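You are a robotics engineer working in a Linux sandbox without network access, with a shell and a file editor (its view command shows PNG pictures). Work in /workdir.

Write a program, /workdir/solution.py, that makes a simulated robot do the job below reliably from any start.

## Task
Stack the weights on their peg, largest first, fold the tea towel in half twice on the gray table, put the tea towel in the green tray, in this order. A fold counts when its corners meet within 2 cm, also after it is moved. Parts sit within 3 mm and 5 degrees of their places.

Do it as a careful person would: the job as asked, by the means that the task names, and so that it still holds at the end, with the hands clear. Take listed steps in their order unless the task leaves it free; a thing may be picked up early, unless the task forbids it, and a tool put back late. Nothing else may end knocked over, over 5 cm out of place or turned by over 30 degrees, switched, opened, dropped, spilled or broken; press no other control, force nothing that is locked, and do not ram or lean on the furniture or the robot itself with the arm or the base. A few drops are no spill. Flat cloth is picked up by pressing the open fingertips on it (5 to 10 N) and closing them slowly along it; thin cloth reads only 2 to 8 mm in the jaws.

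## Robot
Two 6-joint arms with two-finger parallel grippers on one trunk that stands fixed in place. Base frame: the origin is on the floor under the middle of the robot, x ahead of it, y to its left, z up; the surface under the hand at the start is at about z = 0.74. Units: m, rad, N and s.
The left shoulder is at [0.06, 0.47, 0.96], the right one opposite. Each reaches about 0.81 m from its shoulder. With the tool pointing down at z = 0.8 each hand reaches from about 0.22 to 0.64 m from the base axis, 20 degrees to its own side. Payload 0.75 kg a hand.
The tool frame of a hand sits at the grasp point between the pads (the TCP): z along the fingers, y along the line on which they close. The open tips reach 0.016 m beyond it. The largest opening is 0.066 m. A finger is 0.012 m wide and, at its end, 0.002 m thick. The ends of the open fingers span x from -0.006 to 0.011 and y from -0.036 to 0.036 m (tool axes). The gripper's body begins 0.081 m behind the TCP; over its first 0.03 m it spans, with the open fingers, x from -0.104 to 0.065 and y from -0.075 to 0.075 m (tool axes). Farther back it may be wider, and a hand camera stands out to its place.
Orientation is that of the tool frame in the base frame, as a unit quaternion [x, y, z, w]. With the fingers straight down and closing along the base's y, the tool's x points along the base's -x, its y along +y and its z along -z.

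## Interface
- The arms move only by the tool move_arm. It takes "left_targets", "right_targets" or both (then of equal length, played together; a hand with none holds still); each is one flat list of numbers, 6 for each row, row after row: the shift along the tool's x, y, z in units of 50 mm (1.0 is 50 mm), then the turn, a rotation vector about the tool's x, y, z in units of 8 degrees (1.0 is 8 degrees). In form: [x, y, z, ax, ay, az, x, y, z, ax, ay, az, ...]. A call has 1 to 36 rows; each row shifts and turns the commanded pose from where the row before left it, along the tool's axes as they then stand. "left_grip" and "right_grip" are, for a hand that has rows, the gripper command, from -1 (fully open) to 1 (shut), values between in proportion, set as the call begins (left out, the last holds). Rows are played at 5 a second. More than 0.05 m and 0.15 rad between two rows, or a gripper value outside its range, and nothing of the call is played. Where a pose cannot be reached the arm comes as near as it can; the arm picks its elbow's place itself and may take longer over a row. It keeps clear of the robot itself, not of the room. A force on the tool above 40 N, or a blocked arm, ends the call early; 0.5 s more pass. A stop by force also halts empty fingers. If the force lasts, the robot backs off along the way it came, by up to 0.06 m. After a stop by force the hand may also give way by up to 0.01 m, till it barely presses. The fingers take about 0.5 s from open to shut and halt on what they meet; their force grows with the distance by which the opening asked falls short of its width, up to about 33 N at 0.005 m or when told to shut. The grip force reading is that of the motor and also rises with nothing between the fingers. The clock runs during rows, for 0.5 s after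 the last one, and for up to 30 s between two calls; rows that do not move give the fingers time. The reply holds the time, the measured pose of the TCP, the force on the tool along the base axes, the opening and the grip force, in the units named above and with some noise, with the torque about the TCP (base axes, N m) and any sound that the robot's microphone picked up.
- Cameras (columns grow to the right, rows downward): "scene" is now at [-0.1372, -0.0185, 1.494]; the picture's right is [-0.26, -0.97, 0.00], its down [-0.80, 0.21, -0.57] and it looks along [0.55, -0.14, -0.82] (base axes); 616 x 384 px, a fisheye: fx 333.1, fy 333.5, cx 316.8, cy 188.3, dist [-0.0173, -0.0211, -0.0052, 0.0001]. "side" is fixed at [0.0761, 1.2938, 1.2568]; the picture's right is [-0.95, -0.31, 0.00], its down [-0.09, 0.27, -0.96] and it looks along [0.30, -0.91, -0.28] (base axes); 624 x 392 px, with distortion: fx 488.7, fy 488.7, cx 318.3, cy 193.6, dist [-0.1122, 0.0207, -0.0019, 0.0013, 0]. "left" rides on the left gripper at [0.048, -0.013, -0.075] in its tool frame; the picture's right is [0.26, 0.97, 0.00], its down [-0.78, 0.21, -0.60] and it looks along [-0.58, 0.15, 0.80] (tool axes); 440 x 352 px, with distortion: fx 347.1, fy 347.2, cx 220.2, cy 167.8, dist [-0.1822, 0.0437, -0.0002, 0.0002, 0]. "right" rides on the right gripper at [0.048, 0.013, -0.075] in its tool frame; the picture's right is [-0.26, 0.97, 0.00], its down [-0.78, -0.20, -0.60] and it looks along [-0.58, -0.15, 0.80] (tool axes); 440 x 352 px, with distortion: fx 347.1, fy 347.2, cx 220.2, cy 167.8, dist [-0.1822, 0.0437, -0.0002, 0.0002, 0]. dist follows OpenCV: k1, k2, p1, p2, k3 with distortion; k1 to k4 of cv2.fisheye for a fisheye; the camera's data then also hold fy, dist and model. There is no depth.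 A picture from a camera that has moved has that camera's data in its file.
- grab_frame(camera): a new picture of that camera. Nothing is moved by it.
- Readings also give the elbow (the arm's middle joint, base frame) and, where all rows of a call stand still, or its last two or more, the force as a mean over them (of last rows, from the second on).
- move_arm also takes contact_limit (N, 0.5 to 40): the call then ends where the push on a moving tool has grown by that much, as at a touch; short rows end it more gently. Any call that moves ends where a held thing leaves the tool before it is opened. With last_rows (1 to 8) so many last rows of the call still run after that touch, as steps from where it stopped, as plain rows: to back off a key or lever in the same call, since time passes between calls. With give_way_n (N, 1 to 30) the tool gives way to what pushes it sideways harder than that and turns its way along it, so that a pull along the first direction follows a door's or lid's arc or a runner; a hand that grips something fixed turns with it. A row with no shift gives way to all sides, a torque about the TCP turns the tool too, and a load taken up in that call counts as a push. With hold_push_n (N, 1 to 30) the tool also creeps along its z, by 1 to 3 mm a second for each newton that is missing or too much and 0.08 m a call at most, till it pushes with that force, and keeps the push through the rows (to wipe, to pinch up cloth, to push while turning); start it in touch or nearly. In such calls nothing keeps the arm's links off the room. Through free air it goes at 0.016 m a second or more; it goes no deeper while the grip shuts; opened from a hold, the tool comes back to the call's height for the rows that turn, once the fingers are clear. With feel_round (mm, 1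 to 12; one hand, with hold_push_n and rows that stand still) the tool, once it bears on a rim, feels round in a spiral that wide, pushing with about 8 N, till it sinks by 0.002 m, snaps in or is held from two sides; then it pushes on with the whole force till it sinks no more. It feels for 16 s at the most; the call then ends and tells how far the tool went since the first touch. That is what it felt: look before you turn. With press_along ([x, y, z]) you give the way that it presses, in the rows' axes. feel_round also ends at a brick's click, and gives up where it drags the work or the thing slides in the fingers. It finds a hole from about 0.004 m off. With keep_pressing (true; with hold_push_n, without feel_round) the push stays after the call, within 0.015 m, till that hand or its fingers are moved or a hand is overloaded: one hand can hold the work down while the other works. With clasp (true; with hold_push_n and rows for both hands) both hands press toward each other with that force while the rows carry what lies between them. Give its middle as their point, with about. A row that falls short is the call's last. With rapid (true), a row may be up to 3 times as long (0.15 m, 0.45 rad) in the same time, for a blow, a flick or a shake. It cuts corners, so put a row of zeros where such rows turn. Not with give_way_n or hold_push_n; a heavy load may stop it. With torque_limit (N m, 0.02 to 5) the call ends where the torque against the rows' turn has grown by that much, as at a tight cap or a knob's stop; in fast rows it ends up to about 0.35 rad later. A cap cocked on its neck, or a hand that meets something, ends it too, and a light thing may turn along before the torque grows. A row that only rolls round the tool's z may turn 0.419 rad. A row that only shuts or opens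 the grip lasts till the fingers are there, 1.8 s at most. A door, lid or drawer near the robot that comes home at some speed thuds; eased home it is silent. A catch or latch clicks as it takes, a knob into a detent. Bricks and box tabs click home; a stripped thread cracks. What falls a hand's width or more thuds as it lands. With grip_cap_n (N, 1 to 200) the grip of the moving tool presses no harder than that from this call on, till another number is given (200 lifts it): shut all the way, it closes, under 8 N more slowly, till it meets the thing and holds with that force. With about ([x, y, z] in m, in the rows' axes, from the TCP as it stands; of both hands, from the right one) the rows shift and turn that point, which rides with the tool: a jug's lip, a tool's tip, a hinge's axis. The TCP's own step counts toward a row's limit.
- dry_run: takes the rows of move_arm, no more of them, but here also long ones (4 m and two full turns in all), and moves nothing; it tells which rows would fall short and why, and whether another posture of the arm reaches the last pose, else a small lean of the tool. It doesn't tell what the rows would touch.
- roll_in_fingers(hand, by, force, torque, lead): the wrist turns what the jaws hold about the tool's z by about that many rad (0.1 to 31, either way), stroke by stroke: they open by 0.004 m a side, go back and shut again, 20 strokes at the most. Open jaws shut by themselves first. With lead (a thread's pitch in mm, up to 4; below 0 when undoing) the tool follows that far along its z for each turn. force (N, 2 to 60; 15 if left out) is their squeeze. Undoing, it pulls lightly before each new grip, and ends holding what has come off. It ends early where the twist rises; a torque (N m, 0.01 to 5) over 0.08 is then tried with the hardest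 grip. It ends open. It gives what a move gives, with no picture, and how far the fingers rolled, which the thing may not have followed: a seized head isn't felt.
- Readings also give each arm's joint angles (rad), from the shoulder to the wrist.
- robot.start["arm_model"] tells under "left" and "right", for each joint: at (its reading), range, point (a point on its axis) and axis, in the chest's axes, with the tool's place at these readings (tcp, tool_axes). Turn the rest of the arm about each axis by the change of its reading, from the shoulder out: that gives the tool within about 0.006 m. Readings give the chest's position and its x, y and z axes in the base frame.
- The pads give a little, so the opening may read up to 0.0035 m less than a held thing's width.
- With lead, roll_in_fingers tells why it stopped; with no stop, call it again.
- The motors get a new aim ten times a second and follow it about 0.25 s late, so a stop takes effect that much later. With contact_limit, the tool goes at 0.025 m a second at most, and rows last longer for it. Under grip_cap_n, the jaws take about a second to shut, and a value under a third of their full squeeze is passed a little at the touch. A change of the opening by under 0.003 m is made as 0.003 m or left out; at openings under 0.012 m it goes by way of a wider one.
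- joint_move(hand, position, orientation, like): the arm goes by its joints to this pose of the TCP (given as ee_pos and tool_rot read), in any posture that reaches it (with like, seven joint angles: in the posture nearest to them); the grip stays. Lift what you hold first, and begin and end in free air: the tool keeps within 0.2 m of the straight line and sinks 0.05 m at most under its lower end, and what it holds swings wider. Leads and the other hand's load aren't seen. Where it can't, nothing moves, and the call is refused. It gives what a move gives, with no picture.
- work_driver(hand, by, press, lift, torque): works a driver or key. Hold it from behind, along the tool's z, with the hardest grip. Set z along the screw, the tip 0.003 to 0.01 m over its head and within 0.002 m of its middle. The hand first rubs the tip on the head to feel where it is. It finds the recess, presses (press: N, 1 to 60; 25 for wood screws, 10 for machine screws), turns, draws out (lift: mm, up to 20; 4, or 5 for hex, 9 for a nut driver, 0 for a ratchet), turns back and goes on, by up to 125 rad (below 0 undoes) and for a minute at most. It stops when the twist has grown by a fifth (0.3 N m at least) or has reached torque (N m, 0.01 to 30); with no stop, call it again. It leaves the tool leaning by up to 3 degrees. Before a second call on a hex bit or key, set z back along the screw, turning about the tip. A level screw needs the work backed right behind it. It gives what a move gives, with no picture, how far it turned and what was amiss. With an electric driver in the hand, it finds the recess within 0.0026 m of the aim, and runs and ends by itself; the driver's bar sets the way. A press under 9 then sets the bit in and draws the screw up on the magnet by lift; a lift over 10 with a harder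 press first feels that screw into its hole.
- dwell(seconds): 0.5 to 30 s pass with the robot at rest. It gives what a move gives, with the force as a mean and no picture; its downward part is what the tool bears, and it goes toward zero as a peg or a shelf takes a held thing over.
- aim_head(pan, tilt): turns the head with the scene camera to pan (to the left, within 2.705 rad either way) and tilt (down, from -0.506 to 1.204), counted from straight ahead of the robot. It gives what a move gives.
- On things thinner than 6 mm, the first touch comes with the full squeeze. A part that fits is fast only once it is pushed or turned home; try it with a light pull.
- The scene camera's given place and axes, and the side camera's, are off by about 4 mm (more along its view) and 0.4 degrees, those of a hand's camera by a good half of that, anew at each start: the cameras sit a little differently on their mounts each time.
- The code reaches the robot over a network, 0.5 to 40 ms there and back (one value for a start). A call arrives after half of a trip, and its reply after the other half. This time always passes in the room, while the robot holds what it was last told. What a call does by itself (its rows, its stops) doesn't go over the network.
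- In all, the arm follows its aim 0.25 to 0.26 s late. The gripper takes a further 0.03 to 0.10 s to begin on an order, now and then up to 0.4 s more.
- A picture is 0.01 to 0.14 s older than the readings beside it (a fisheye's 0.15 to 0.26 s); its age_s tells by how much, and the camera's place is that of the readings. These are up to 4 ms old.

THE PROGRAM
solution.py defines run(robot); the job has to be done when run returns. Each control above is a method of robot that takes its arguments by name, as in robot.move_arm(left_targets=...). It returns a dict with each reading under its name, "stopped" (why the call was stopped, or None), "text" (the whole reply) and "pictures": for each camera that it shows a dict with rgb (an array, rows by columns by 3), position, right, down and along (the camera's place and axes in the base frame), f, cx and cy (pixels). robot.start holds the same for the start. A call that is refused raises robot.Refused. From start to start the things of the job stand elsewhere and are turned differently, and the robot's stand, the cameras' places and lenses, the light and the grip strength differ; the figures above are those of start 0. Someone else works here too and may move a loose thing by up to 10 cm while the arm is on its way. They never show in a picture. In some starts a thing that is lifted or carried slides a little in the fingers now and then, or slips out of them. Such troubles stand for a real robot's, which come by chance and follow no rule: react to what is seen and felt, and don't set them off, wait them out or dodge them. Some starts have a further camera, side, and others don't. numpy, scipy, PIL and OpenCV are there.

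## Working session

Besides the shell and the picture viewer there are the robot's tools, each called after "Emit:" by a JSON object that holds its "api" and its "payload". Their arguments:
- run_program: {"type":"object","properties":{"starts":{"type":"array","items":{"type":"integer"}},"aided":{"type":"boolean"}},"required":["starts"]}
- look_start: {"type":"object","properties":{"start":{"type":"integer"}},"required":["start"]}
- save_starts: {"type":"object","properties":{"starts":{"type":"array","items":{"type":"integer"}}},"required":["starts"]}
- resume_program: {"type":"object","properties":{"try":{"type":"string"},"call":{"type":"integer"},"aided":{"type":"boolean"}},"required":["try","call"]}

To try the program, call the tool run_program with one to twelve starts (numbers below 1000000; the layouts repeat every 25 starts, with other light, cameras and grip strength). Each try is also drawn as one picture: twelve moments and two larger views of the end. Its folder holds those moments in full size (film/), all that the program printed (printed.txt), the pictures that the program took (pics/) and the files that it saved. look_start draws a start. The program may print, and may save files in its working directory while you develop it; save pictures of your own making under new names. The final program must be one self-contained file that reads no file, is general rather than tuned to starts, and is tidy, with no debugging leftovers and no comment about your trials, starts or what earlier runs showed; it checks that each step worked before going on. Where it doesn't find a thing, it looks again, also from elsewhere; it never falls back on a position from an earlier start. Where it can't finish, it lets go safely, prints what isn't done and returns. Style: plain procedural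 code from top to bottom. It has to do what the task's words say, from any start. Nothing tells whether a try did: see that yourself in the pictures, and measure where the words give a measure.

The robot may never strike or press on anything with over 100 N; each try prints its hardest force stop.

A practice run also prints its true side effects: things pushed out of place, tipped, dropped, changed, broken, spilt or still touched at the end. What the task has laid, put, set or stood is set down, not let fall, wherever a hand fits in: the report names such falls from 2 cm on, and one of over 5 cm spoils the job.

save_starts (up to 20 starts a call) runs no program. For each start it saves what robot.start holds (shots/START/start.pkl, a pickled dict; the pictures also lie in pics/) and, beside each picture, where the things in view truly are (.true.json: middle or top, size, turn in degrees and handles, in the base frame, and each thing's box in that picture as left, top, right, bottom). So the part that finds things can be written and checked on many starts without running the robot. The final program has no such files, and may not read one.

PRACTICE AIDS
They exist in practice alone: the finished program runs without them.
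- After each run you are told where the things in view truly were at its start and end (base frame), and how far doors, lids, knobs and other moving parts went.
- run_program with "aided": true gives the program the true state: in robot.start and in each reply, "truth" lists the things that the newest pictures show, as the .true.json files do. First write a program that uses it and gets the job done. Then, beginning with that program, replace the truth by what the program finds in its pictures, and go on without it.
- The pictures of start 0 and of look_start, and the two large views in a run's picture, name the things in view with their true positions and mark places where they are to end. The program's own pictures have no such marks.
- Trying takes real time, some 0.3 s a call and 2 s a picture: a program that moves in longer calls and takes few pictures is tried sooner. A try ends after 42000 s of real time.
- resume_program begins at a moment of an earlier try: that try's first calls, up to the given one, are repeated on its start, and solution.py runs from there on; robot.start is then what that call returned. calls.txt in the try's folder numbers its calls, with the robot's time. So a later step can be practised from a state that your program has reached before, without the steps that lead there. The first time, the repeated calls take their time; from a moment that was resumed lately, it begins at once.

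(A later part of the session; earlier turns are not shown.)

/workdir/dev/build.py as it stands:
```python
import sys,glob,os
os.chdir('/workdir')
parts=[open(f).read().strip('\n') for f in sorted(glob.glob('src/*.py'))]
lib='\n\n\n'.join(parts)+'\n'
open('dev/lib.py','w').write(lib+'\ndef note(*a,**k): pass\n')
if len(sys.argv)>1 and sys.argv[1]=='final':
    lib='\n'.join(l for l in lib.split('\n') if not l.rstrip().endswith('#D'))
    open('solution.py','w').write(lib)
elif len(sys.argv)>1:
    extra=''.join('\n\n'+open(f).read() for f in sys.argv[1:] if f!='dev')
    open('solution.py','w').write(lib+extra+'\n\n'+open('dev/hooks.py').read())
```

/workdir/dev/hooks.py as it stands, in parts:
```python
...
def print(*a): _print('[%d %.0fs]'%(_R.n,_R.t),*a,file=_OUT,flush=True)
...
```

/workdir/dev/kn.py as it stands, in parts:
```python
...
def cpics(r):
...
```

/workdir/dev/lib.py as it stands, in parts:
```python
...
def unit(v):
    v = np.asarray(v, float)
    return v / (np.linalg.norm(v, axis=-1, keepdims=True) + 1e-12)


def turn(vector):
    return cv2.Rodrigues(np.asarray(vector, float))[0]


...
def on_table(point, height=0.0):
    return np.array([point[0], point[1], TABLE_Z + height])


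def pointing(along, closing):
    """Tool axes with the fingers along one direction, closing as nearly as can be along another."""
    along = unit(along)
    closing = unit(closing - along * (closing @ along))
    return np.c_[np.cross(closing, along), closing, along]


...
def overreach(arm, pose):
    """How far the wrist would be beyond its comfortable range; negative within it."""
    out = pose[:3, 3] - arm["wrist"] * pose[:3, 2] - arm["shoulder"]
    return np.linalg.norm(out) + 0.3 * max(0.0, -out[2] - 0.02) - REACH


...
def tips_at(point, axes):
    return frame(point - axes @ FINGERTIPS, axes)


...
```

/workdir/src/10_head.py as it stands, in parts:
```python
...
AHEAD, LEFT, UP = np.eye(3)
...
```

```bash
cd /workdir && cat src/45_solids.py src/50_weights.py
```

```text
# ---------------------------------------------------------------- seeing the weights and their stand

def circles(*profile, count=48):
    """Points on circles round the z axis, given as (radius, height)."""
    ways = np.array([heading(angle) for angle in np.linspace(0, 2 * np.pi, count, endpoint=False)])
    return np.vstack([radius * ways + height * UP for radius, height in profile])


def parts_of(kind):
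    """The convex parts whose outlines show: of a weight about its middle, of the stand about its foot."""
    rim, top = RADIUS[kind] - 0.0004, THICKNESS / 2 - 0.0004
    if kind == "stand":
        top = BASE_HEIGHT - 0.0004
        return [circles((rim, 0.0004), (rim, top)), circles((rim, top)), peg_above(top)]
    return [circles((rim, -top), (rim, top)), circles((rim, top)), circles((BORE, top))]


def peg_above(height):
    return circles((PEG_RADIUS, height), (PEG_RADIUS, PEG_TOP - 0.005), (0.0025, PEG_TOP))


def add_colours(picture, white):
    rgb = cv2.GaussianBlur(picture["rgb"].astype(np.float32) / np.float32(white), (0, 0), 0.7)
    picture["lab"] = cv2.cvtColor(np.clip(0.7 * rgb, 0, 1), cv2.COLOR_RGB2Lab) * np.float32([0.7, 1, 1])
    picture["hue"] = cv2.cvtColor(rgb, cv2.COLOR_RGB2HSV)[..., 0]
    picture["free"] = (~finger_mask(picture)).astype(np.float32)
    picture["vivid"] = np.clip(np.ptp(rgb, axis=2) / (rgb.max(2) + 0.2) / 0.08 - 1, 0, 1) * picture["free"]
    return picture


def likeness(picture, kind):
    hue, spread = HUE[kind]
    return np.exp(-(((picture["hue"] - hue + 180) % 360 - 180) / spread) ** 2) * picture["vivid"]


def spot(picture, kind, level, low=(0.15, -0.3), high=(0.85, 0.65)):
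    """Likely places, the best first, of a disc of this kind's colour and size with its middle at about this level."""
    like, radius = likeness(picture, kind), RADIUS[kind]
    grid = table_grid(low, high, 0.002, level)
    share = cv2.blur(sample(like, project(picture, grid)), (int(radius / 0.0013),) * 2)
    places = grid[share > max(0.25, np.percentile(share, 80))][:, None]
    if not len(places):
        return []
    ways = circles((1.0, 0.0), count=20)
    rim = places + 0.005 * np.sign(((places - picture["pose"][:3, 3]) * ways).sum(2))[..., None] * UP
    inner, outer = (project(picture, rim + (radius + step) * ways) for step in (-0.004, 0.005))
    contrast = np.linalg.norm(sample(picture["lab"], inner) - sample(picture["lab"], outer), axis=2)
    scores = (sample(like, inner) * np.tanh(contrast / 16) * sample(picture["free"], outer)).mean(1)
    found = []
    while scores.max() > 0.2 and len(found) < 2:
        found.append(places[scores.argmax(), 0])
        picture.setdefault('scores', []).append(round(float(scores.max()), 2))  #D
        scores[np.linalg.norm(places[:, 0] - found[-1], axis=1) < 1.5 * radius] = 0
    return found


def outline(picture, part, pose):
    """Evenly spaced points of a convex part that lie on its outline in the picture, and the outline's normals."""
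    pixels = project(picture, carry(pose, part)).astype(np.float32)
    hull = cv2.convexHull(pixels, returnPoints=False).ravel()
    hull = np.r_[hull, hull[0]]
    run = np.r_[0, np.cumsum(np.linalg.norm(np.diff(pixels[hull], axis=0), axis=1))]
    marks = np.linspace(0, run[-1], int(np.clip(run[-1] / 3, 12, 150)), endpoint=False)
    points = np.stack([np.interp(marks, run, column) for column in part[hull].T], 1)
    along = unit(np.gradient(project(picture, carry(pose, points)), axis=0))
    return points, along[:, ::-1] * [1, -1]


def edges_near(picture, pixels, normals, window):
    """How far along each normal the nearest clear edge lies, and whether there is one."""
    steps = np.arange(-window - 1, window + 1.1, 0.5)
    lines, aside = pixels[:, None] + steps[:, None] * normals[:, None], (normals[:, ::-1] * [1, -1])[:, None]
    shades = sum(sample(picture["lab"], lines + k * aside) for k in (-1, 0, 1)) / 3
    slope = np.linalg.norm(shades[:, 2:] - shades[:, :-2], axis=2)
    before, here, after, steps = slope[:, :-2], slope[:, 1:-1], slope[:, 2:], steps[2:-2]
    free = sample(picture["free"], lines) > 0.99
    peaks = (here > before) & (here >= after) & free[:, :-4] & free[:, 4:]
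    merit = peaks * np.sqrt(here) * np.exp(-0.5 * (steps / window) ** 2)
    best = np.arange(len(pixels)), merit.argmax(1)
    bend = np.minimum(before[best] - 2 * here[best] + after[best], -1e-6)
    return steps[best[1]] + 0.25 * (before[best] - after[best]) / bend, peaks[best] & (here[best] > 1.0)


def fit_solid(pictures, parts, pose, slack, windows):
    """Fit a round thing's outlines to the pictures' edges. `slack` is the doubt in its place and in its tilt about two axes.

    All pictures but the last may be off by a pixel or so. Returns the pose and, for each part, the share of its
    visible outline that lies on an edge."""
    slack = np.r_[slack, np.ones(2 * len(pictures) - 2), 0.01, 0.01]
    start, change = pose, np.zeros(len(slack))

    def posed(change):
        return start @ frame(change[:3], turn([*change[3:5], 0.0]))

    for window in windows:
        rows, offsets, shares = [], [], np.zeros((len(parts), 2))
        for picture, own in zip(pictures, np.eye(len(slack))[5:].reshape(len(pictures), 2, -1)):
            for part, share in zip(parts, shares):
                points, normals = outline(picture, part, pose)
                pixels = project(picture, carry(pose, points))
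                offset, found = edges_near(picture, pixels + own @ change, normals, window)
                moved = [project(picture, carry(posed(change[:5] + step), points)) for step in 1e-5 * np.eye(5)]
                rows.append(np.c_[((moved - pixels) * normals).sum(2).T / 1e-5, normals @ own[:, 5:]][found])
                offsets.append(offset[found])
                visible = sample(picture["free"], pixels[None]).sum()
                share += (np.abs(offset[found]) < 0.6 * window).sum(), max(visible, 0.4 * len(pixels))
        rows, offsets, step = np.vstack(rows), np.concatenate(offsets), 0 * change
        for scale in (window, window / 2, window / 3, window / 4):
            weighted = rows.T * 0.1 / (scale ** 2 + (offsets - rows @ step) ** 2)
            step = np.linalg.solve(weighted @ rows + np.diag(1 / slack ** 2), weighted @ offsets - change / slack ** 2)
        change = change + step
        pose = posed(change)
    return pose, shares[:, 0] / shares[:, 1]


def best_fit(pictures, parts, guesses, slack, windows=(10, 7, 5, 3, 2, 2)):
    """The best of the fits that begin at these poses, or None if even that misses much of the outlines."""
    pose, shares = max((fit_solid(pictures, parts, guess, slack, windows) for guess in guesses), key=lambda fit: fit[1].sum())
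    print('fit', shares.round(2), (gap(pose, guesses[0])[:3] * 1000).round(1), np.degrees(pose[:2, 2]).round(1))  #D
    pictures[-1]['shares'] = shares  #D
    return pose if min(shares[0], shares.mean()) > 0.55 else None


def tilted(pose, most):
    """The pose, and copies of it tilted to all sides."""
    tilts = np.vstack([np.zeros(3), circles((most / 2, 0.0), count=5), circles((most, 0.0), count=9)])
    return [pose @ frame(np.zeros(3), turn(tilt)) for tilt in tilts]


def fit_disc(pictures, kind, place):
    """Pose of the bare stand or of a weight, lying or on its rim, that was spotted at a place in the last picture; or None."""
    parts, last = parts_of(kind), pictures[-1]
    guesses = tilted(frame(place - parts[0].mean(0)), 0.007 / RADIUS[kind])
    if kind in WEIGHTS and place[2] < TABLE_Z + 0.026:
        middle = on_level(last, project(last, place), TABLE_Z + BOARD_HEIGHT / 2 + RADIUS[kind])[0]
        guesses += [frame(middle, pointing(way, UP)) for way in circles((1.0, 0.0), count=16)]
    return best_fit(pictures, parts, guesses, [0.01, 0.01, 0.005, 0.3, 0.3])
# ---------------------------------------------------------------- stacking the weights

def close_picture(robot, arm):
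    return add_colours(hand_picture(robot, arm), arm["white"])


def rise(robot, arm):
    """Lift the hand clear of the peg, going on if a slipping weight stops it once."""
    lack = TABLE_Z + SAFE_HEIGHT - arm["pose"][2, 3]
    clear = drawn_in(arm, shifted(arm["pose"], lack * UP), 0.0)
    if lack > 0.008 and try_go(robot, arm, clear):
        go(robot, arm, clear)


def survey(robot, arm, head):
    """A picture from the head with the arm out of its way."""
    park(robot, [arm])
    picture = scene_picture(robot, head)
    return add_colours(picture, white_of(picture["rgb"]))


def look_at(robot, arm, kind, place):
    """Pose of a weight or of the bare stand near a place, from two views of the hand camera; or None."""
    for _ in range(3):
        rise(robot, arm)
        facing, pictures = bearing(place - arm["shoulder"]), []
        for back, yaw in ((0.09, facing + 0.45), (0.05, facing - 0.35)):
            view = frame(on_table(place - back * heading(yaw), SAFE_HEIGHT + 0.005), attitude(yaw))
            go(robot, arm, drawn_in(arm, view), width=OPENING, rest=2)
            pictures.append(close_picture(robot, arm))
        found = spot(pictures[-1], kind, place[2], place - 0.13, place + 0.13)
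        if not found:
            break
        pose, moved = fit_disc(pictures, kind, found[0]), np.linalg.norm(found[0] - place) > 0.04
        if pose is not None and not moved:
            wreport(robot, arm, 'seen', kind, pose)  #D
            return pose
        place = found[0]
    return None


def on_rim(weight):
    return weight[2, 2] < 0.6


def lies_at(robot, arm, kind, place):
    pose = look_at(robot, arm, kind, place)
    return pose is not None and np.linalg.norm(pose[:3, 3] - place) < 0.008


def search(robot, arm, head, kind, place):
    """Look for a thing where it is thought to be, then where the head sees its like, then all over the board."""
    pose = look_at(robot, arm, kind, place)
    if pose is not None:
        return pose
    around = [np.array([x, y, place[2]]) for x in (0.34, 0.47, 0.6) for y in (0.42, 0.24)]
    for place in spot(survey(robot, arm, head), kind, place[2]) + around:
        pose = look_at(robot, arm, kind, place)
        if pose is not None:
            return pose
    return None


def seat(count):
    """Height over the stand's foot of the middle of the weight that lies on this many others."""
    return BASE_HEIGHT + (count + 0.5) * THICKNESS


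def stack_points(stand, count):
    """Points that bound the stand with this many weights on it."""
    weights = [(RADIUS[kind], seat(k) + THICKNESS / 2) for k, kind in enumerate(WEIGHTS[:count])]
    return carry(stand, circles((RADIUS["stand"], BASE_HEIGHT), *weights, *[(0.012, z) for z in (0.04, 0.06, 0.08, PEG_TOP)]))


def strain(arm, pose):
    """How awkward a pose is: too far out, too near the trunk, leaning too much, or with the wrist nearly straight."""
    tangent = np.cross(UP, pose[:3, 3] - arm["shoulder"])
    q = inverse(arm, frame(pose[:3, 3], pointing(pose[:3, 2], tangent)), arm["at"])
    rearmost = carry(pose, HAND_OUTLINE)[:, 0].min()
    return (200 * max(0.0, overreach(arm, pose) + 0.006) + 100 * max(0.0, TRUNK_FRONT - rearmost)
            + 4 * max(0.0, np.arccos(-pose[2, 2]) - 0.6) + 8 * max(0.0, 0.35 - np.sin(q[4]) * np.cos(q[3])))


def lean_for(arm, stand):
    """How far the fingers have to lean from the peg for the hand to reach over it."""
    tip = carry(stand, (PEG_TOP + 0.02) * UP)
    for lean in np.arange(0.15, 0.8, 0.02):
        pose = tips_at(tip, swing(UP, stand[:3, 2]) @ attitude(bearing(tip - arm["shoulder"]), lean))
        if overreach(arm, pose) < -0.02:
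            break
    return lean, pose


def measure_peg(robot, arm, stand, count):
    """The stand's pose from two close views of the free end of its peg, or None."""
    over, pictures = lean_for(arm, stand)[1], []
    for roll in (0.6, -0.6):
        go(robot, arm, over @ frame(np.zeros(3), turn(roll * UP)), speed=0.15, rest=2)
        pictures.append(close_picture(robot, arm))
    guesses = [shifted(stand, by) for by in np.vstack([np.zeros(3), circles((0.004, 0.0), count=4)])]
    return best_fit(pictures, [peg_above(seat(count) - 0.005)], guesses, [0.004, 0.004, 0.003, 0.04, 0.04], (16, 10, 6, 4, 3, 3))


def inspect_stack(robot, arm, head, stand, count):
    """The pose of the stand and the number of weights that sit on it, given what they are thought to be."""
    for count in [count, *range(count, -1, -1)]:
        kind, height = (WEIGHTS[count - 1], seat(count - 1)) if count else ("stand", 0.0)
        top = search(robot, arm, head, kind, carry(stand, max(height, BASE_HEIGHT / 2) * UP))
        if top is None or on_rim(top):
            continue
        if count and np.linalg.norm(top[:3, 3] - carry(stand, height * UP)) < 0.006:
            top[:3, :3] = stand[:3, :3]
        found = measure_peg(robot, arm, top @ frame(-height * UP), count)
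        if found is not None and np.linalg.norm(top[:3, 3] - carry(found, height * UP)) < 0.006:
            wreport(robot, arm, 'peg', 'stand', found)  #D
            return found, count
    raise Trouble("the peg stand is not to be found")


def good_place(stand, home, board, towel, weights):
    """A place near the stand's home where it stands firmly on the board, clear of the towel and of the loose weights."""
    places = table_grid(home - 0.04, home + 0.041, 0.002, TABLE_Z + BOARD_HEIGHT).reshape(-1, 3)
    places = places[np.linalg.norm((places - home)[:, :2], axis=1) < 0.041]
    inside = depth_in(board, BOARD_HALF, places)
    cost = 0.2 * np.linalg.norm((places - stand[:3, 3])[:, :2], axis=1)
    cost += 5 * np.maximum(0, 0.014 - inside) + np.maximum(0, 0.024 - inside)
    if towel is not None:
        aside = (np.abs((places - towel["middle"]) @ towel["axes"].T) - towel["half"]).max(1)
        cost += 0.7 * np.maximum(0, 0.075 - aside)
    for kind, place in weights.items():
        free = np.linalg.norm((places - place)[:, :2], axis=1) - RADIUS[kind] - RADIUS["stand"]
        cost += 10 * np.maximum(0, 0.014 - free)
    return places[cost.argmin()]


def move_stand(robot, arm, stand, place):
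    """Take the stand by its peg and set it down upright at a place."""
    over, axis = lean_for(arm, stand)[1], stand[:3, 2]
    go(robot, arm, over, width=0.04)
    go(robot, arm, shifted(over, -0.052 * axis), speed=0.08)
    close_slowly(robot, [arm], [0.02, 0.0])
    if arm["width"] > 0.005:
        held = np.linalg.inv(stand) @ arm["pose"]
        goal = frame(place, swing(axis, UP) @ stand[:3, :3]) @ held
        lifted = shifted(goal, on_table(stand[:3, 3], BOARD_HEIGHT + 0.009) - place)
        wreport(robot, arm, 'grip', 'stand', stand)  #D
        if not try_go(robot, arm, lifted, shifted(goal, 0.009 * UP), speed=0.04, free=False):
            settle(robot, [(arm, shifted(goal, 0.007 * UP))], within=0.002)
            try_go(robot, arm, shifted(goal, -0.002 * UP), speed=0.025, free=False)
        wreport(robot, arm, 'set', 'stand', arm['pose'] @ np.linalg.inv(held))  #D
    set_jaws(robot, [arm], 0.045, rows=1)
    rise(robot, arm)


def hand_gap(pose, width, points):
    """The least distance of these points from the fingers and the body of the hand."""
    x, y, z = carry(np.linalg.inv(pose), points).T
    back, out = FINGERTIPS[2] - z, np.abs(y) - width / 2
    fingers = np.max([np.abs(x - FINGERTIPS[0]) - 0.008 - 0.3 * back, out - 0.003 - 0.4 * back, -out, -back], axis=0)
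    body = np.max([x - 0.07, -0.104 - x, np.abs(y) - 0.075, z + 0.072], axis=0)
    return np.minimum(fingers, body).min()


def grasp_for(arm, kind, weight, lean, opening, obstacles, tried):
    """The axes of a grasp across a weight that is easy on the arm, clear of everything else and unlike those tried."""
    middle, tilt = weight[:3, 3], swing(UP, weight[:3, 2] if weight[2, 2] < np.cos(0.11) else UP)
    facing, lowest, choices = bearing(middle - arm["shoulder"]), carry(weight, parts_of(kind)[0])[:, 2].min(), []
    for more in (0.0, 0.15, 0.3):
        for yaw in np.arange(-2.55, 2.6, 0.15):
            axes = tilt @ attitude(facing + yaw, lean + more)
            pose = frame(middle - axes @ WEIGHT_HOLD, axes)
            tips = carry(pose, FINGERTIPS)[2] - abs(axes[2, 1]) * opening / 2
            cost = (0.1 * abs(yaw) + more + strain(arm, pose) + 200 * max(0.0, 0.012 - hand_gap(pose, opening, obstacles))
                    + 150 * max(0.0, lowest + 0.003 - tips) + 0.3 * sum(axes[:, 0] @ other[:, 0] > 0.97 for other in tried))
            choices.append((cost, axes))
    print('grasp', kind, np.argmin([c for c, _ in choices]), round(min(c for c, _ in choices), 2), round(lean, 2))  #D
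    return min(choices, key=lambda choice: choice[0])[1]


def tip_over(robot, arm, kind, weight, board, obstacles):
    """Nudge a weight that stands on its rim onto the side that has more room. Returns where it should then lie."""
    middle, radius = weight[:3, 3], RADIUS[kind]
    axis = heading(bearing(weight[:3, 2]))
    way = max(axis, -axis, key=lambda way:
              min(0.03, np.linalg.norm(obstacles - middle - 0.025 * way, axis=1).min()) - 0.02 * way[1])
    ground = BOARD_HEIGHT if not board or depth_in(board, BOARD_HALF, middle[None])[0] > 0 else 0.0
    behind = on_table(middle - 0.022 * way, ground + 2 * radius - 0.005)
    poses = [leaned_out(arm, behind, attitude(bearing(way) + side * np.pi / 2), pivot) for side in (1, -1) for pivot in (way, None)]
    start = min(poses, key=lambda pose: strain(arm, pose) + 0.3 * pose[:3, 0] @ unit(middle - arm["shoulder"]))
    go(robot, arm, frame(on_table(start[:3, 3], SAFE_HEIGHT), start[:3, :3]), shifted(start, 0.025 * UP), width=0.0)
    if ease_down(robot, arm, start) < 0.005:
        try_go(robot, arm, shifted(start, 0.034 * way), speed=0.025, free=False, contact_limit=16)
    rise(robot, arm)
    return on_table(middle + (radius + THICKNESS / 2) * way, BOARD_HEIGHT + 0.003)


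def holds_weight(arm, kind):
    return abs(arm["width"] - 1.95 * RADIUS[kind] + 0.001) < 0.005


def held_pose(robot, arm, kind, held):
    """The pose in the hand of a weight that was last held like this, or None if it is no longer there."""
    if not holds_weight(arm, kind):
        return None
    picture = close_picture(robot, arm)
    slides = [frame(held[:3, 3] + [x, 0, z], turn(pitch * LEFT) @ held[:3, :3])
              for x, z in ((0, 0), (0.004, 0), (-0.004, 0), (0, 0.004)) for pitch in (0, -0.25, 0.25)]
    pose = best_fit([picture], parts_of(kind), [picture["tool"] @ slide for slide in slides],
                    [0.005, 0.002, 0.003, 0.2, 0.03], (20, 14, 9, 6, 4, 4))
    return None if pose is None else np.linalg.inv(picture["tool"]) @ pose


def pick_weight(robot, arm, kind, weight, lean, obstacles, tried):
    """Grasp a weight and lift it a little, adding the grasp to those tried. Returns its pose in the hand, or None."""
    opening = min(OPENING, 2 * RADIUS[kind] + 0.016)
    axes, axis = grasp_for(arm, kind, weight, lean, opening, obstacles, tried), weight[:3, 2]
    tried.append(axes)
    ready = frame(weight[:3, 3] - axes @ WEIGHT_HOLD + 0.03 * axis, axes)
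    go(robot, arm, frame(on_table(ready[:3, 3], SAFE_HEIGHT), axes), ready, rest=2)
    weight = best_fit([close_picture(robot, arm)], parts_of(kind), [weight],
                      [0.003, 0.003, 0.002, 0.06, 0.06], (14, 10, 7, 5, 3, 3))
    if weight is None:
        return None
    wreport(robot, arm, 'ready', kind, weight)  #D
    grasp = frame(weight[:3, 3] - axes @ WEIGHT_HOLD, axes)
    go(robot, arm, shifted(grasp, 0.018 * axis), speed=0.06, width=opening)
    settle(robot, [(arm, shifted(grasp, 0.018 * axis))])
    if ease_down(robot, arm, grasp) > 0.005:
        return None
    if arm["way"].any():
        settle(robot, [(arm, grasp)], within=0.0015, tries=2)
    if arm["force"][2] > BEARING_FORCE:
        try_go(robot, arm, shifted(arm["pose"], 0.001 * UP), speed=0.025, free=False)
    wreport(robot, arm, 'at', kind, arm['pose'] @ np.linalg.inv(grasp) @ weight)  #D
    set_jaws(robot, [arm], 0.0, rows=1, grip_cap_n=30)
    held = np.linalg.inv(arm["pose"]) @ weight
    held = frame(held[:3, 3] * [1, 0, 1], pointing(held[:3, 2] * [1, 0, 1], LEFT))
    if holds_weight(arm, kind) and not try_go(robot, arm, shifted(grasp, 0.015 * UP), speed=0.06, rest=2):
        grasped, held = held, held_pose(robot, arm, kind, held)
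        held is None or wreport(robot, arm, 'held', kind, arm['pose'] @ held)  #D
        if held is not None and np.linalg.norm(held[:3, 3] - grasped[:3, 3]) < 0.004 + 0.0006 * len(tried):
            return held
        ease_down(robot, arm, grasp if held is None else frame(weight[:3, 3] - axes @ held[:3, 3], axes))
    set_jaws(robot, [arm], opening, rows=1)
    return None


def thread_weight(robot, arm, kind, held, stand, count):
    """Carry the held weight over the peg and down it to its seat. Returns whether it got there."""
    axis, facing = stand[:3, 2], bearing(stand[:3, 3] - arm["shoulder"])
    touch, aside = PEG_TOP + THICKNESS / 2, np.zeros(3)

    def square(axes):
        return swing(axes @ held[:3, 2], axis) @ axes

    def at(height, axes):
        return frame(carry(stand, height * UP) - axes @ (held[:3, 3] + aside) + LEAN_ALLOWANCE * (axes[:, 2] + axis), axes)

    axes = min((square(attitude(facing + yaw)) for yaw in np.arange(-1.5, 1.6, 0.25)), key=lambda axes:
               0.3 * axes[:, 0] @ heading(facing) + strain(arm, at(touch, axes)) + strain(arm, at(seat(count), axes)))
    lifted = frame(on_table(arm["pose"][:3, 3], SAFE_HEIGHT), square(arm["pose"][:3, :3]))
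    if try_go(robot, arm, lifted, at(touch + 0.025, axes), speed=0.15):
        return False
    for _ in range(6):
        if try_go(robot, arm, at(touch + 0.008, square(axes)), speed=0.05, rest=2):
            return False
        before, held = held, held_pose(robot, arm, kind, held)
        if held is None:
            return False
        if np.linalg.norm(gap(held, before) * [1, 1, 1, 0.03, 0.03, 0.03]) < 0.003:
            settle(robot, [(arm, at(touch + 0.004, square(axes)))], within=0.0006, tries=5)
            wreport(robot, arm, 'over', kind, arm['pose'] @ held, stand)  #D
            if ease_down(robot, arm, at(touch - 0.016, arm["pose"][:3, :3])) < 0.008:
                break
            aside = turn(2.4 * UP) @ aside if aside.any() else 0.002 * AHEAD
    else:
        return False
    wreport(robot, arm, 'in', kind, arm['pose'] @ held, stand)  #D
    lack = ease_down(robot, arm, at(seat(count), square(axes)))
    wreport(robot, arm, 'seat', kind, arm['pose'] @ held, stand)  #D
    tip = peg_above(min(seat(count + 1) + lack, PEG_TOP - 0.008))
    if best_fit([close_picture(robot, arm)], [tip], [stand], [0.003, 0.003, 0.003, 0.04, 0.04], (16, 10, 6, 4, 4)) is not None:
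        return True
    print('PEG NOT SEEN')  #D
    return ease_down(robot, arm, at(seat(count) - 0.02, square(axes))) > 0.008 or not holds_weight(arm, kind)


def put_back(robot, arm, grasp):
    """Set a weight down again where it was taken from."""
    rise(robot, arm)
    if arm["width"] > 0.01:
        try_go(robot, arm, frame(on_table(grasp[:3, 3], SAFE_HEIGHT), grasp[:3, :3]), shifted(grasp, 0.02 * UP), speed=0.12)
        ease_down(robot, arm, grasp)


def stack_weights(robot, arm, head):
    """Stack all the weights. Returns the pose of their stand."""
    picture = survey(robot, arm, head)
    level = TABLE_Z + BOARD_HEIGHT + 0.005
    anywhere = np.array([0.45, 0.35, level])
    places = {kind: (spot(picture, kind, level) + [anywhere])[0] for kind in RADIUS}
    board, towel = find_board(picture, np.mean(list(places.values()), axis=0)), find_flat_towel(picture)
    stand, count = inspect_stack(robot, arm, head, frame(on_table(places.pop("stand"), BOARD_HEIGHT)), 0)
    home = carry(stand, PEG_TOP / 2 * UP)
    for _ in range(3 if board else 0):
        place = good_place(stand, home, board, towel, places)
        print('place', (place - stand[:3, 3]).round(3), (place - home).round(3))  #D
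        if not 0.01 < np.linalg.norm((place - stand[:3, 3])[:2]) < 0.055:
            break
        move_stand(robot, arm, stand, place)
        stand, count = inspect_stack(robot, arm, head, frame(place), 0)
    tried = {kind: [] for kind in WEIGHTS}
    for _ in range(25):
        kind = WEIGHTS[count]
        weight = search(robot, arm, head, kind, places[kind])
        if weight is None:
            raise Trouble(f"the {kind} weight is not to be found")
        places[kind] = weight[:3, 3]
        obstacles = [stack_points(stand, count)] + [places[other] + parts_of(other)[0] for other in WEIGHTS[count + 1:]]
        if board and weight[2, 3] < TABLE_Z + 0.011:
            obstacles.append(box_points(board, BOARD_HALF, BOARD_HEIGHT + 0.01))
        if on_rim(weight):
            places[kind] = tip_over(robot, arm, kind, weight, board, np.vstack(obstacles))
            continue
        held = pick_weight(robot, arm, kind, weight, lean_for(arm, stand)[0], np.vstack(obstacles), tried[kind])
        if held is not None:
            grasp = frame(weight[:3, 3] - arm["pose"][:3, :3] @ held[:3, 3], arm["pose"][:3, :3])
            threaded = thread_weight(robot, arm, kind, held, stand, count)
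            if not threaded:
                put_back(robot, arm, grasp)
            set_jaws(robot, [arm], min(OPENING, 2 * RADIUS[kind] + 0.016), rows=1)
            go(robot, arm, shifted(arm["pose"], 0.025 * stand[:3, 2]), speed=0.05)
            if threaded or lies_at(robot, arm, kind, carry(stand, seat(count) * UP)):
                count += 1
        stand, count = inspect_stack(robot, arm, head, stand, count)
        if count == len(WEIGHTS):
            return stand
    raise Trouble("the weights would not go on their peg")
```

```bash
cd /workdir; grep -h "\] plan" runs/0[34]*/out.txt | awk '{printf "%.3f\n",$7}' | sort -n | uniq -c | head -30
```

```text
      1 -0.308
      2 -0.219
      1 -0.218
     27 -0.210
      5 -0.200
      2 -0.190
      1 -0.181
      2 -0.180
      1 -0.177
      1 -0.175
     45 -0.170
      2 -0.131
      2 -0.130
```

```bash
cd /workdir && python3 dev/build.py && cat dev/kn.py | head -60; cat > dev/t_reach.py <<'EOF'
from kn import *
arms,P,tags=cpics('049_start163')
left=arms[0]
for near in (0.265,0.29,0.31):
  for end in (-0.17,-0.21,-0.24,-0.27,-0.29,-0.31):
    corner=on_table([near,end])
    hinge=unit(corner-on_table([near+0.138,end+0.43]))
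    upward,inward,_=turn(hinge*1.5).T
    normal=np.cross(inward,upward); foot=corner+0.006*UP
    p=foot+0.045*inward+0.133*upward; ax=pointing(-0.64*inward-0.76*upward,normal)
    out=[]
    for a,b in ((0,0),(0.2,0),(0.4,0),(0,0.2),(0,0.4),(0.2,0.2),(0.3,0.3),(0.4,0.4)):
        outward=unit(np.cross(p-left['shoulder'],UP)); piv=normal*np.sign(normal@outward)
        out.append(round(1000*overreach(left,tips_at(p,turn(b*UP)@turn(a*piv)@ax))))
    print(near,end,out,p.round(3),ax[:,2].round(2))
EOF
cd dev && python3 t_reach.py
```

```text
from rep import *
exec(open('/workdir/exp/known.py').read())
GAUGE={0:(2,-2.7),2:(-1.6,-.7),5:(9.6,-3.9),7:(1.4,0),8:(1.9,-.3),9:(-.2,-3.9),10:(-6.4,-.5),13:(0,-1.5),15:(.3,-2.9),24:(-.8,-2.1)}
def kpics(r):
    L=load(r); rob=types.SimpleNamespace(start=L[0][2]); arms=[make_arm(rob,h) for h in('left','right')]
    s,SP=known_start(rob,arms); arms,P=pics(L,arms)
    for p in P:
        if p['hand']=='scene': p['pose']=SP
    return arms,P,np.r_[GAUGE[s],0]/1000
def cpics(r):
    "pictures of a run with its own calibration (or the stored one); also tags -> (call, towel truth, right arm pose)"
    import re,copy
    L=load(r); rob=types.SimpleNamespace(start=L[0][2]); arms=[make_arm(rob,h) for h in('left','right')]
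    cal=[x for n,k,x in L if n=='note' and k=='cal']; lib.print=lambda *a:0
    if cal:
        for a,b in zip(arms,cal[-1]['arms']): a['errors']=b['errors']; a['white']=b['white']
        arms,P=pics(L,arms)
        for p in P:
            if p['hand']=='scene': p['pose']=p['pose']@cal[-1]['head']
    else: arms,P,_=kpics(r)
    C=[x for x in L[1:] if x[0]!='note']; tags={}
    for l in open(f'/workdir/runs/{r}/out.txt'):
        m=re.match(r'\[(\d+) \S+ \*\* (\S+)',l)
        if m:
            n=int(m[1]); T=[t for _,_,x in C[:n] for t in x.get('truth',[]) if t['name']=='tea towel']; last=[x for _,_,x in C[:n] if 'left_ee_pos' in x][-1]
            for a in arms: take_reading(a,last)
            tags[m[2]]=dict(call=n,C=np.array(T[-1]['own_corners']) if T else None,T=T[-1] if T else None,arms=copy.deepcopy(arms),**{h:([p for p in P if p['hand']==h and n-4<p['call']<=n] or [None])[-1] for h in('left','right','scene')})
    return arms,P,tags
def mm(v): return str(np.round(np.asarray(v)*1000).astype(int).tolist()).replace(' ','')
lib.mm=mm
0.265 -0.17 [-89, -102, -94, -118, -139, -133, -145, -152] [ 0.298 -0.093  0.859] [-0.29 -0.8  -0.53]
0.265 -0.21 [-57, -70, -63, -84, -104, -100, -111, -118] [ 0.298 -0.133  0.859] [-0.29 -0.8  -0.53]
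0.265 -0.24 [-32, -46, -39, -59, -78, -75, -86, -92] [ 0.298 -0.163  0.859] [-0.29 -0.8  -0.53]
0.265 -0.27 [-7, -21, -15, -32, -51, -49, -60, -65] [ 0.298 -0.193  0.859] [-0.29 -0.8  -0.53]
0.265 -0.29 [10, -4, 2, -15, -33, -32, -42, -47] [ 0.298 -0.213  0.859] [-0.29 -0.8  -0.53]
0.265 -0.31 [28, 13, 19, 3, -14, -14, -24, -29] [ 0.298 -0.233  0.859] [-0.29 -0.8  -0.53]
0.29 -0.17 [-74, -86, -78, -103, -125, -118, -130, -138] [ 0.323 -0.093  0.859] [-0.29 -0.8  -0.53]
0.29 -0.21 [-43, -55, -48, -70, -92, -86, -98, -105] [ 0.323 -0.133  0.859] [-0.29 -0.8  -0.53]
0.29 -0.24 [-18, -31, -25, -45, -66, -61, -73, -80] [ 0.323 -0.163  0.859] [-0.29 -0.8  -0.53]
0.29 -0.27 [6, -7, -1, -20, -40, -36, -47, -54] [ 0.323 -0.193  0.859] [-0.29 -0.8  -0.53]
0.29 -0.29 [23, 10, 16, -3, -22, -19, -30, -36] [ 0.323 -0.213  0.859] [-0.29 -0.8  -0.53]
0.29 -0.31 [40, 26, 32, 15, -4, -2, -13, -19] [ 0.323 -0.233  0.859] [-0.29 -0.8  -0.53]
0.31 -0.17 [-61, -72, -64, -91, -114, -105, -118, -126] [ 0.343 -0.093  0.859] [-0.29 -0.8  -0.53]
0.31 -0.21 [-30, -42, -35, -59, -81, -74, -86, -94] [ 0.343 -0.133  0.859] [-0.29 -0.8  -0.53]
0.31 -0.24 [-7, -19, -12, -34, -56, -50, -62, -69] [ 0.343 -0.163  0.859] [-0.29 -0.8  -0.53]
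0.31 -0.27 [18, 5, 11, -9, -30, -25, -37, -44] [ 0.343 -0.193  0.859] [-0.29 -0.8  -0.53]
0.31 -0.29 [34, 21, 27, 7, -12, -9, -20, -27] [ 0.343 -0.213  0.859] [-0.29 -0.8  -0.53]
0.31 -0.31 [51, 37, 43, 25, 5, 8, -3, -9] [ 0.343 -0.233  0.859] [-0.29 -0.8  -0.53]
```

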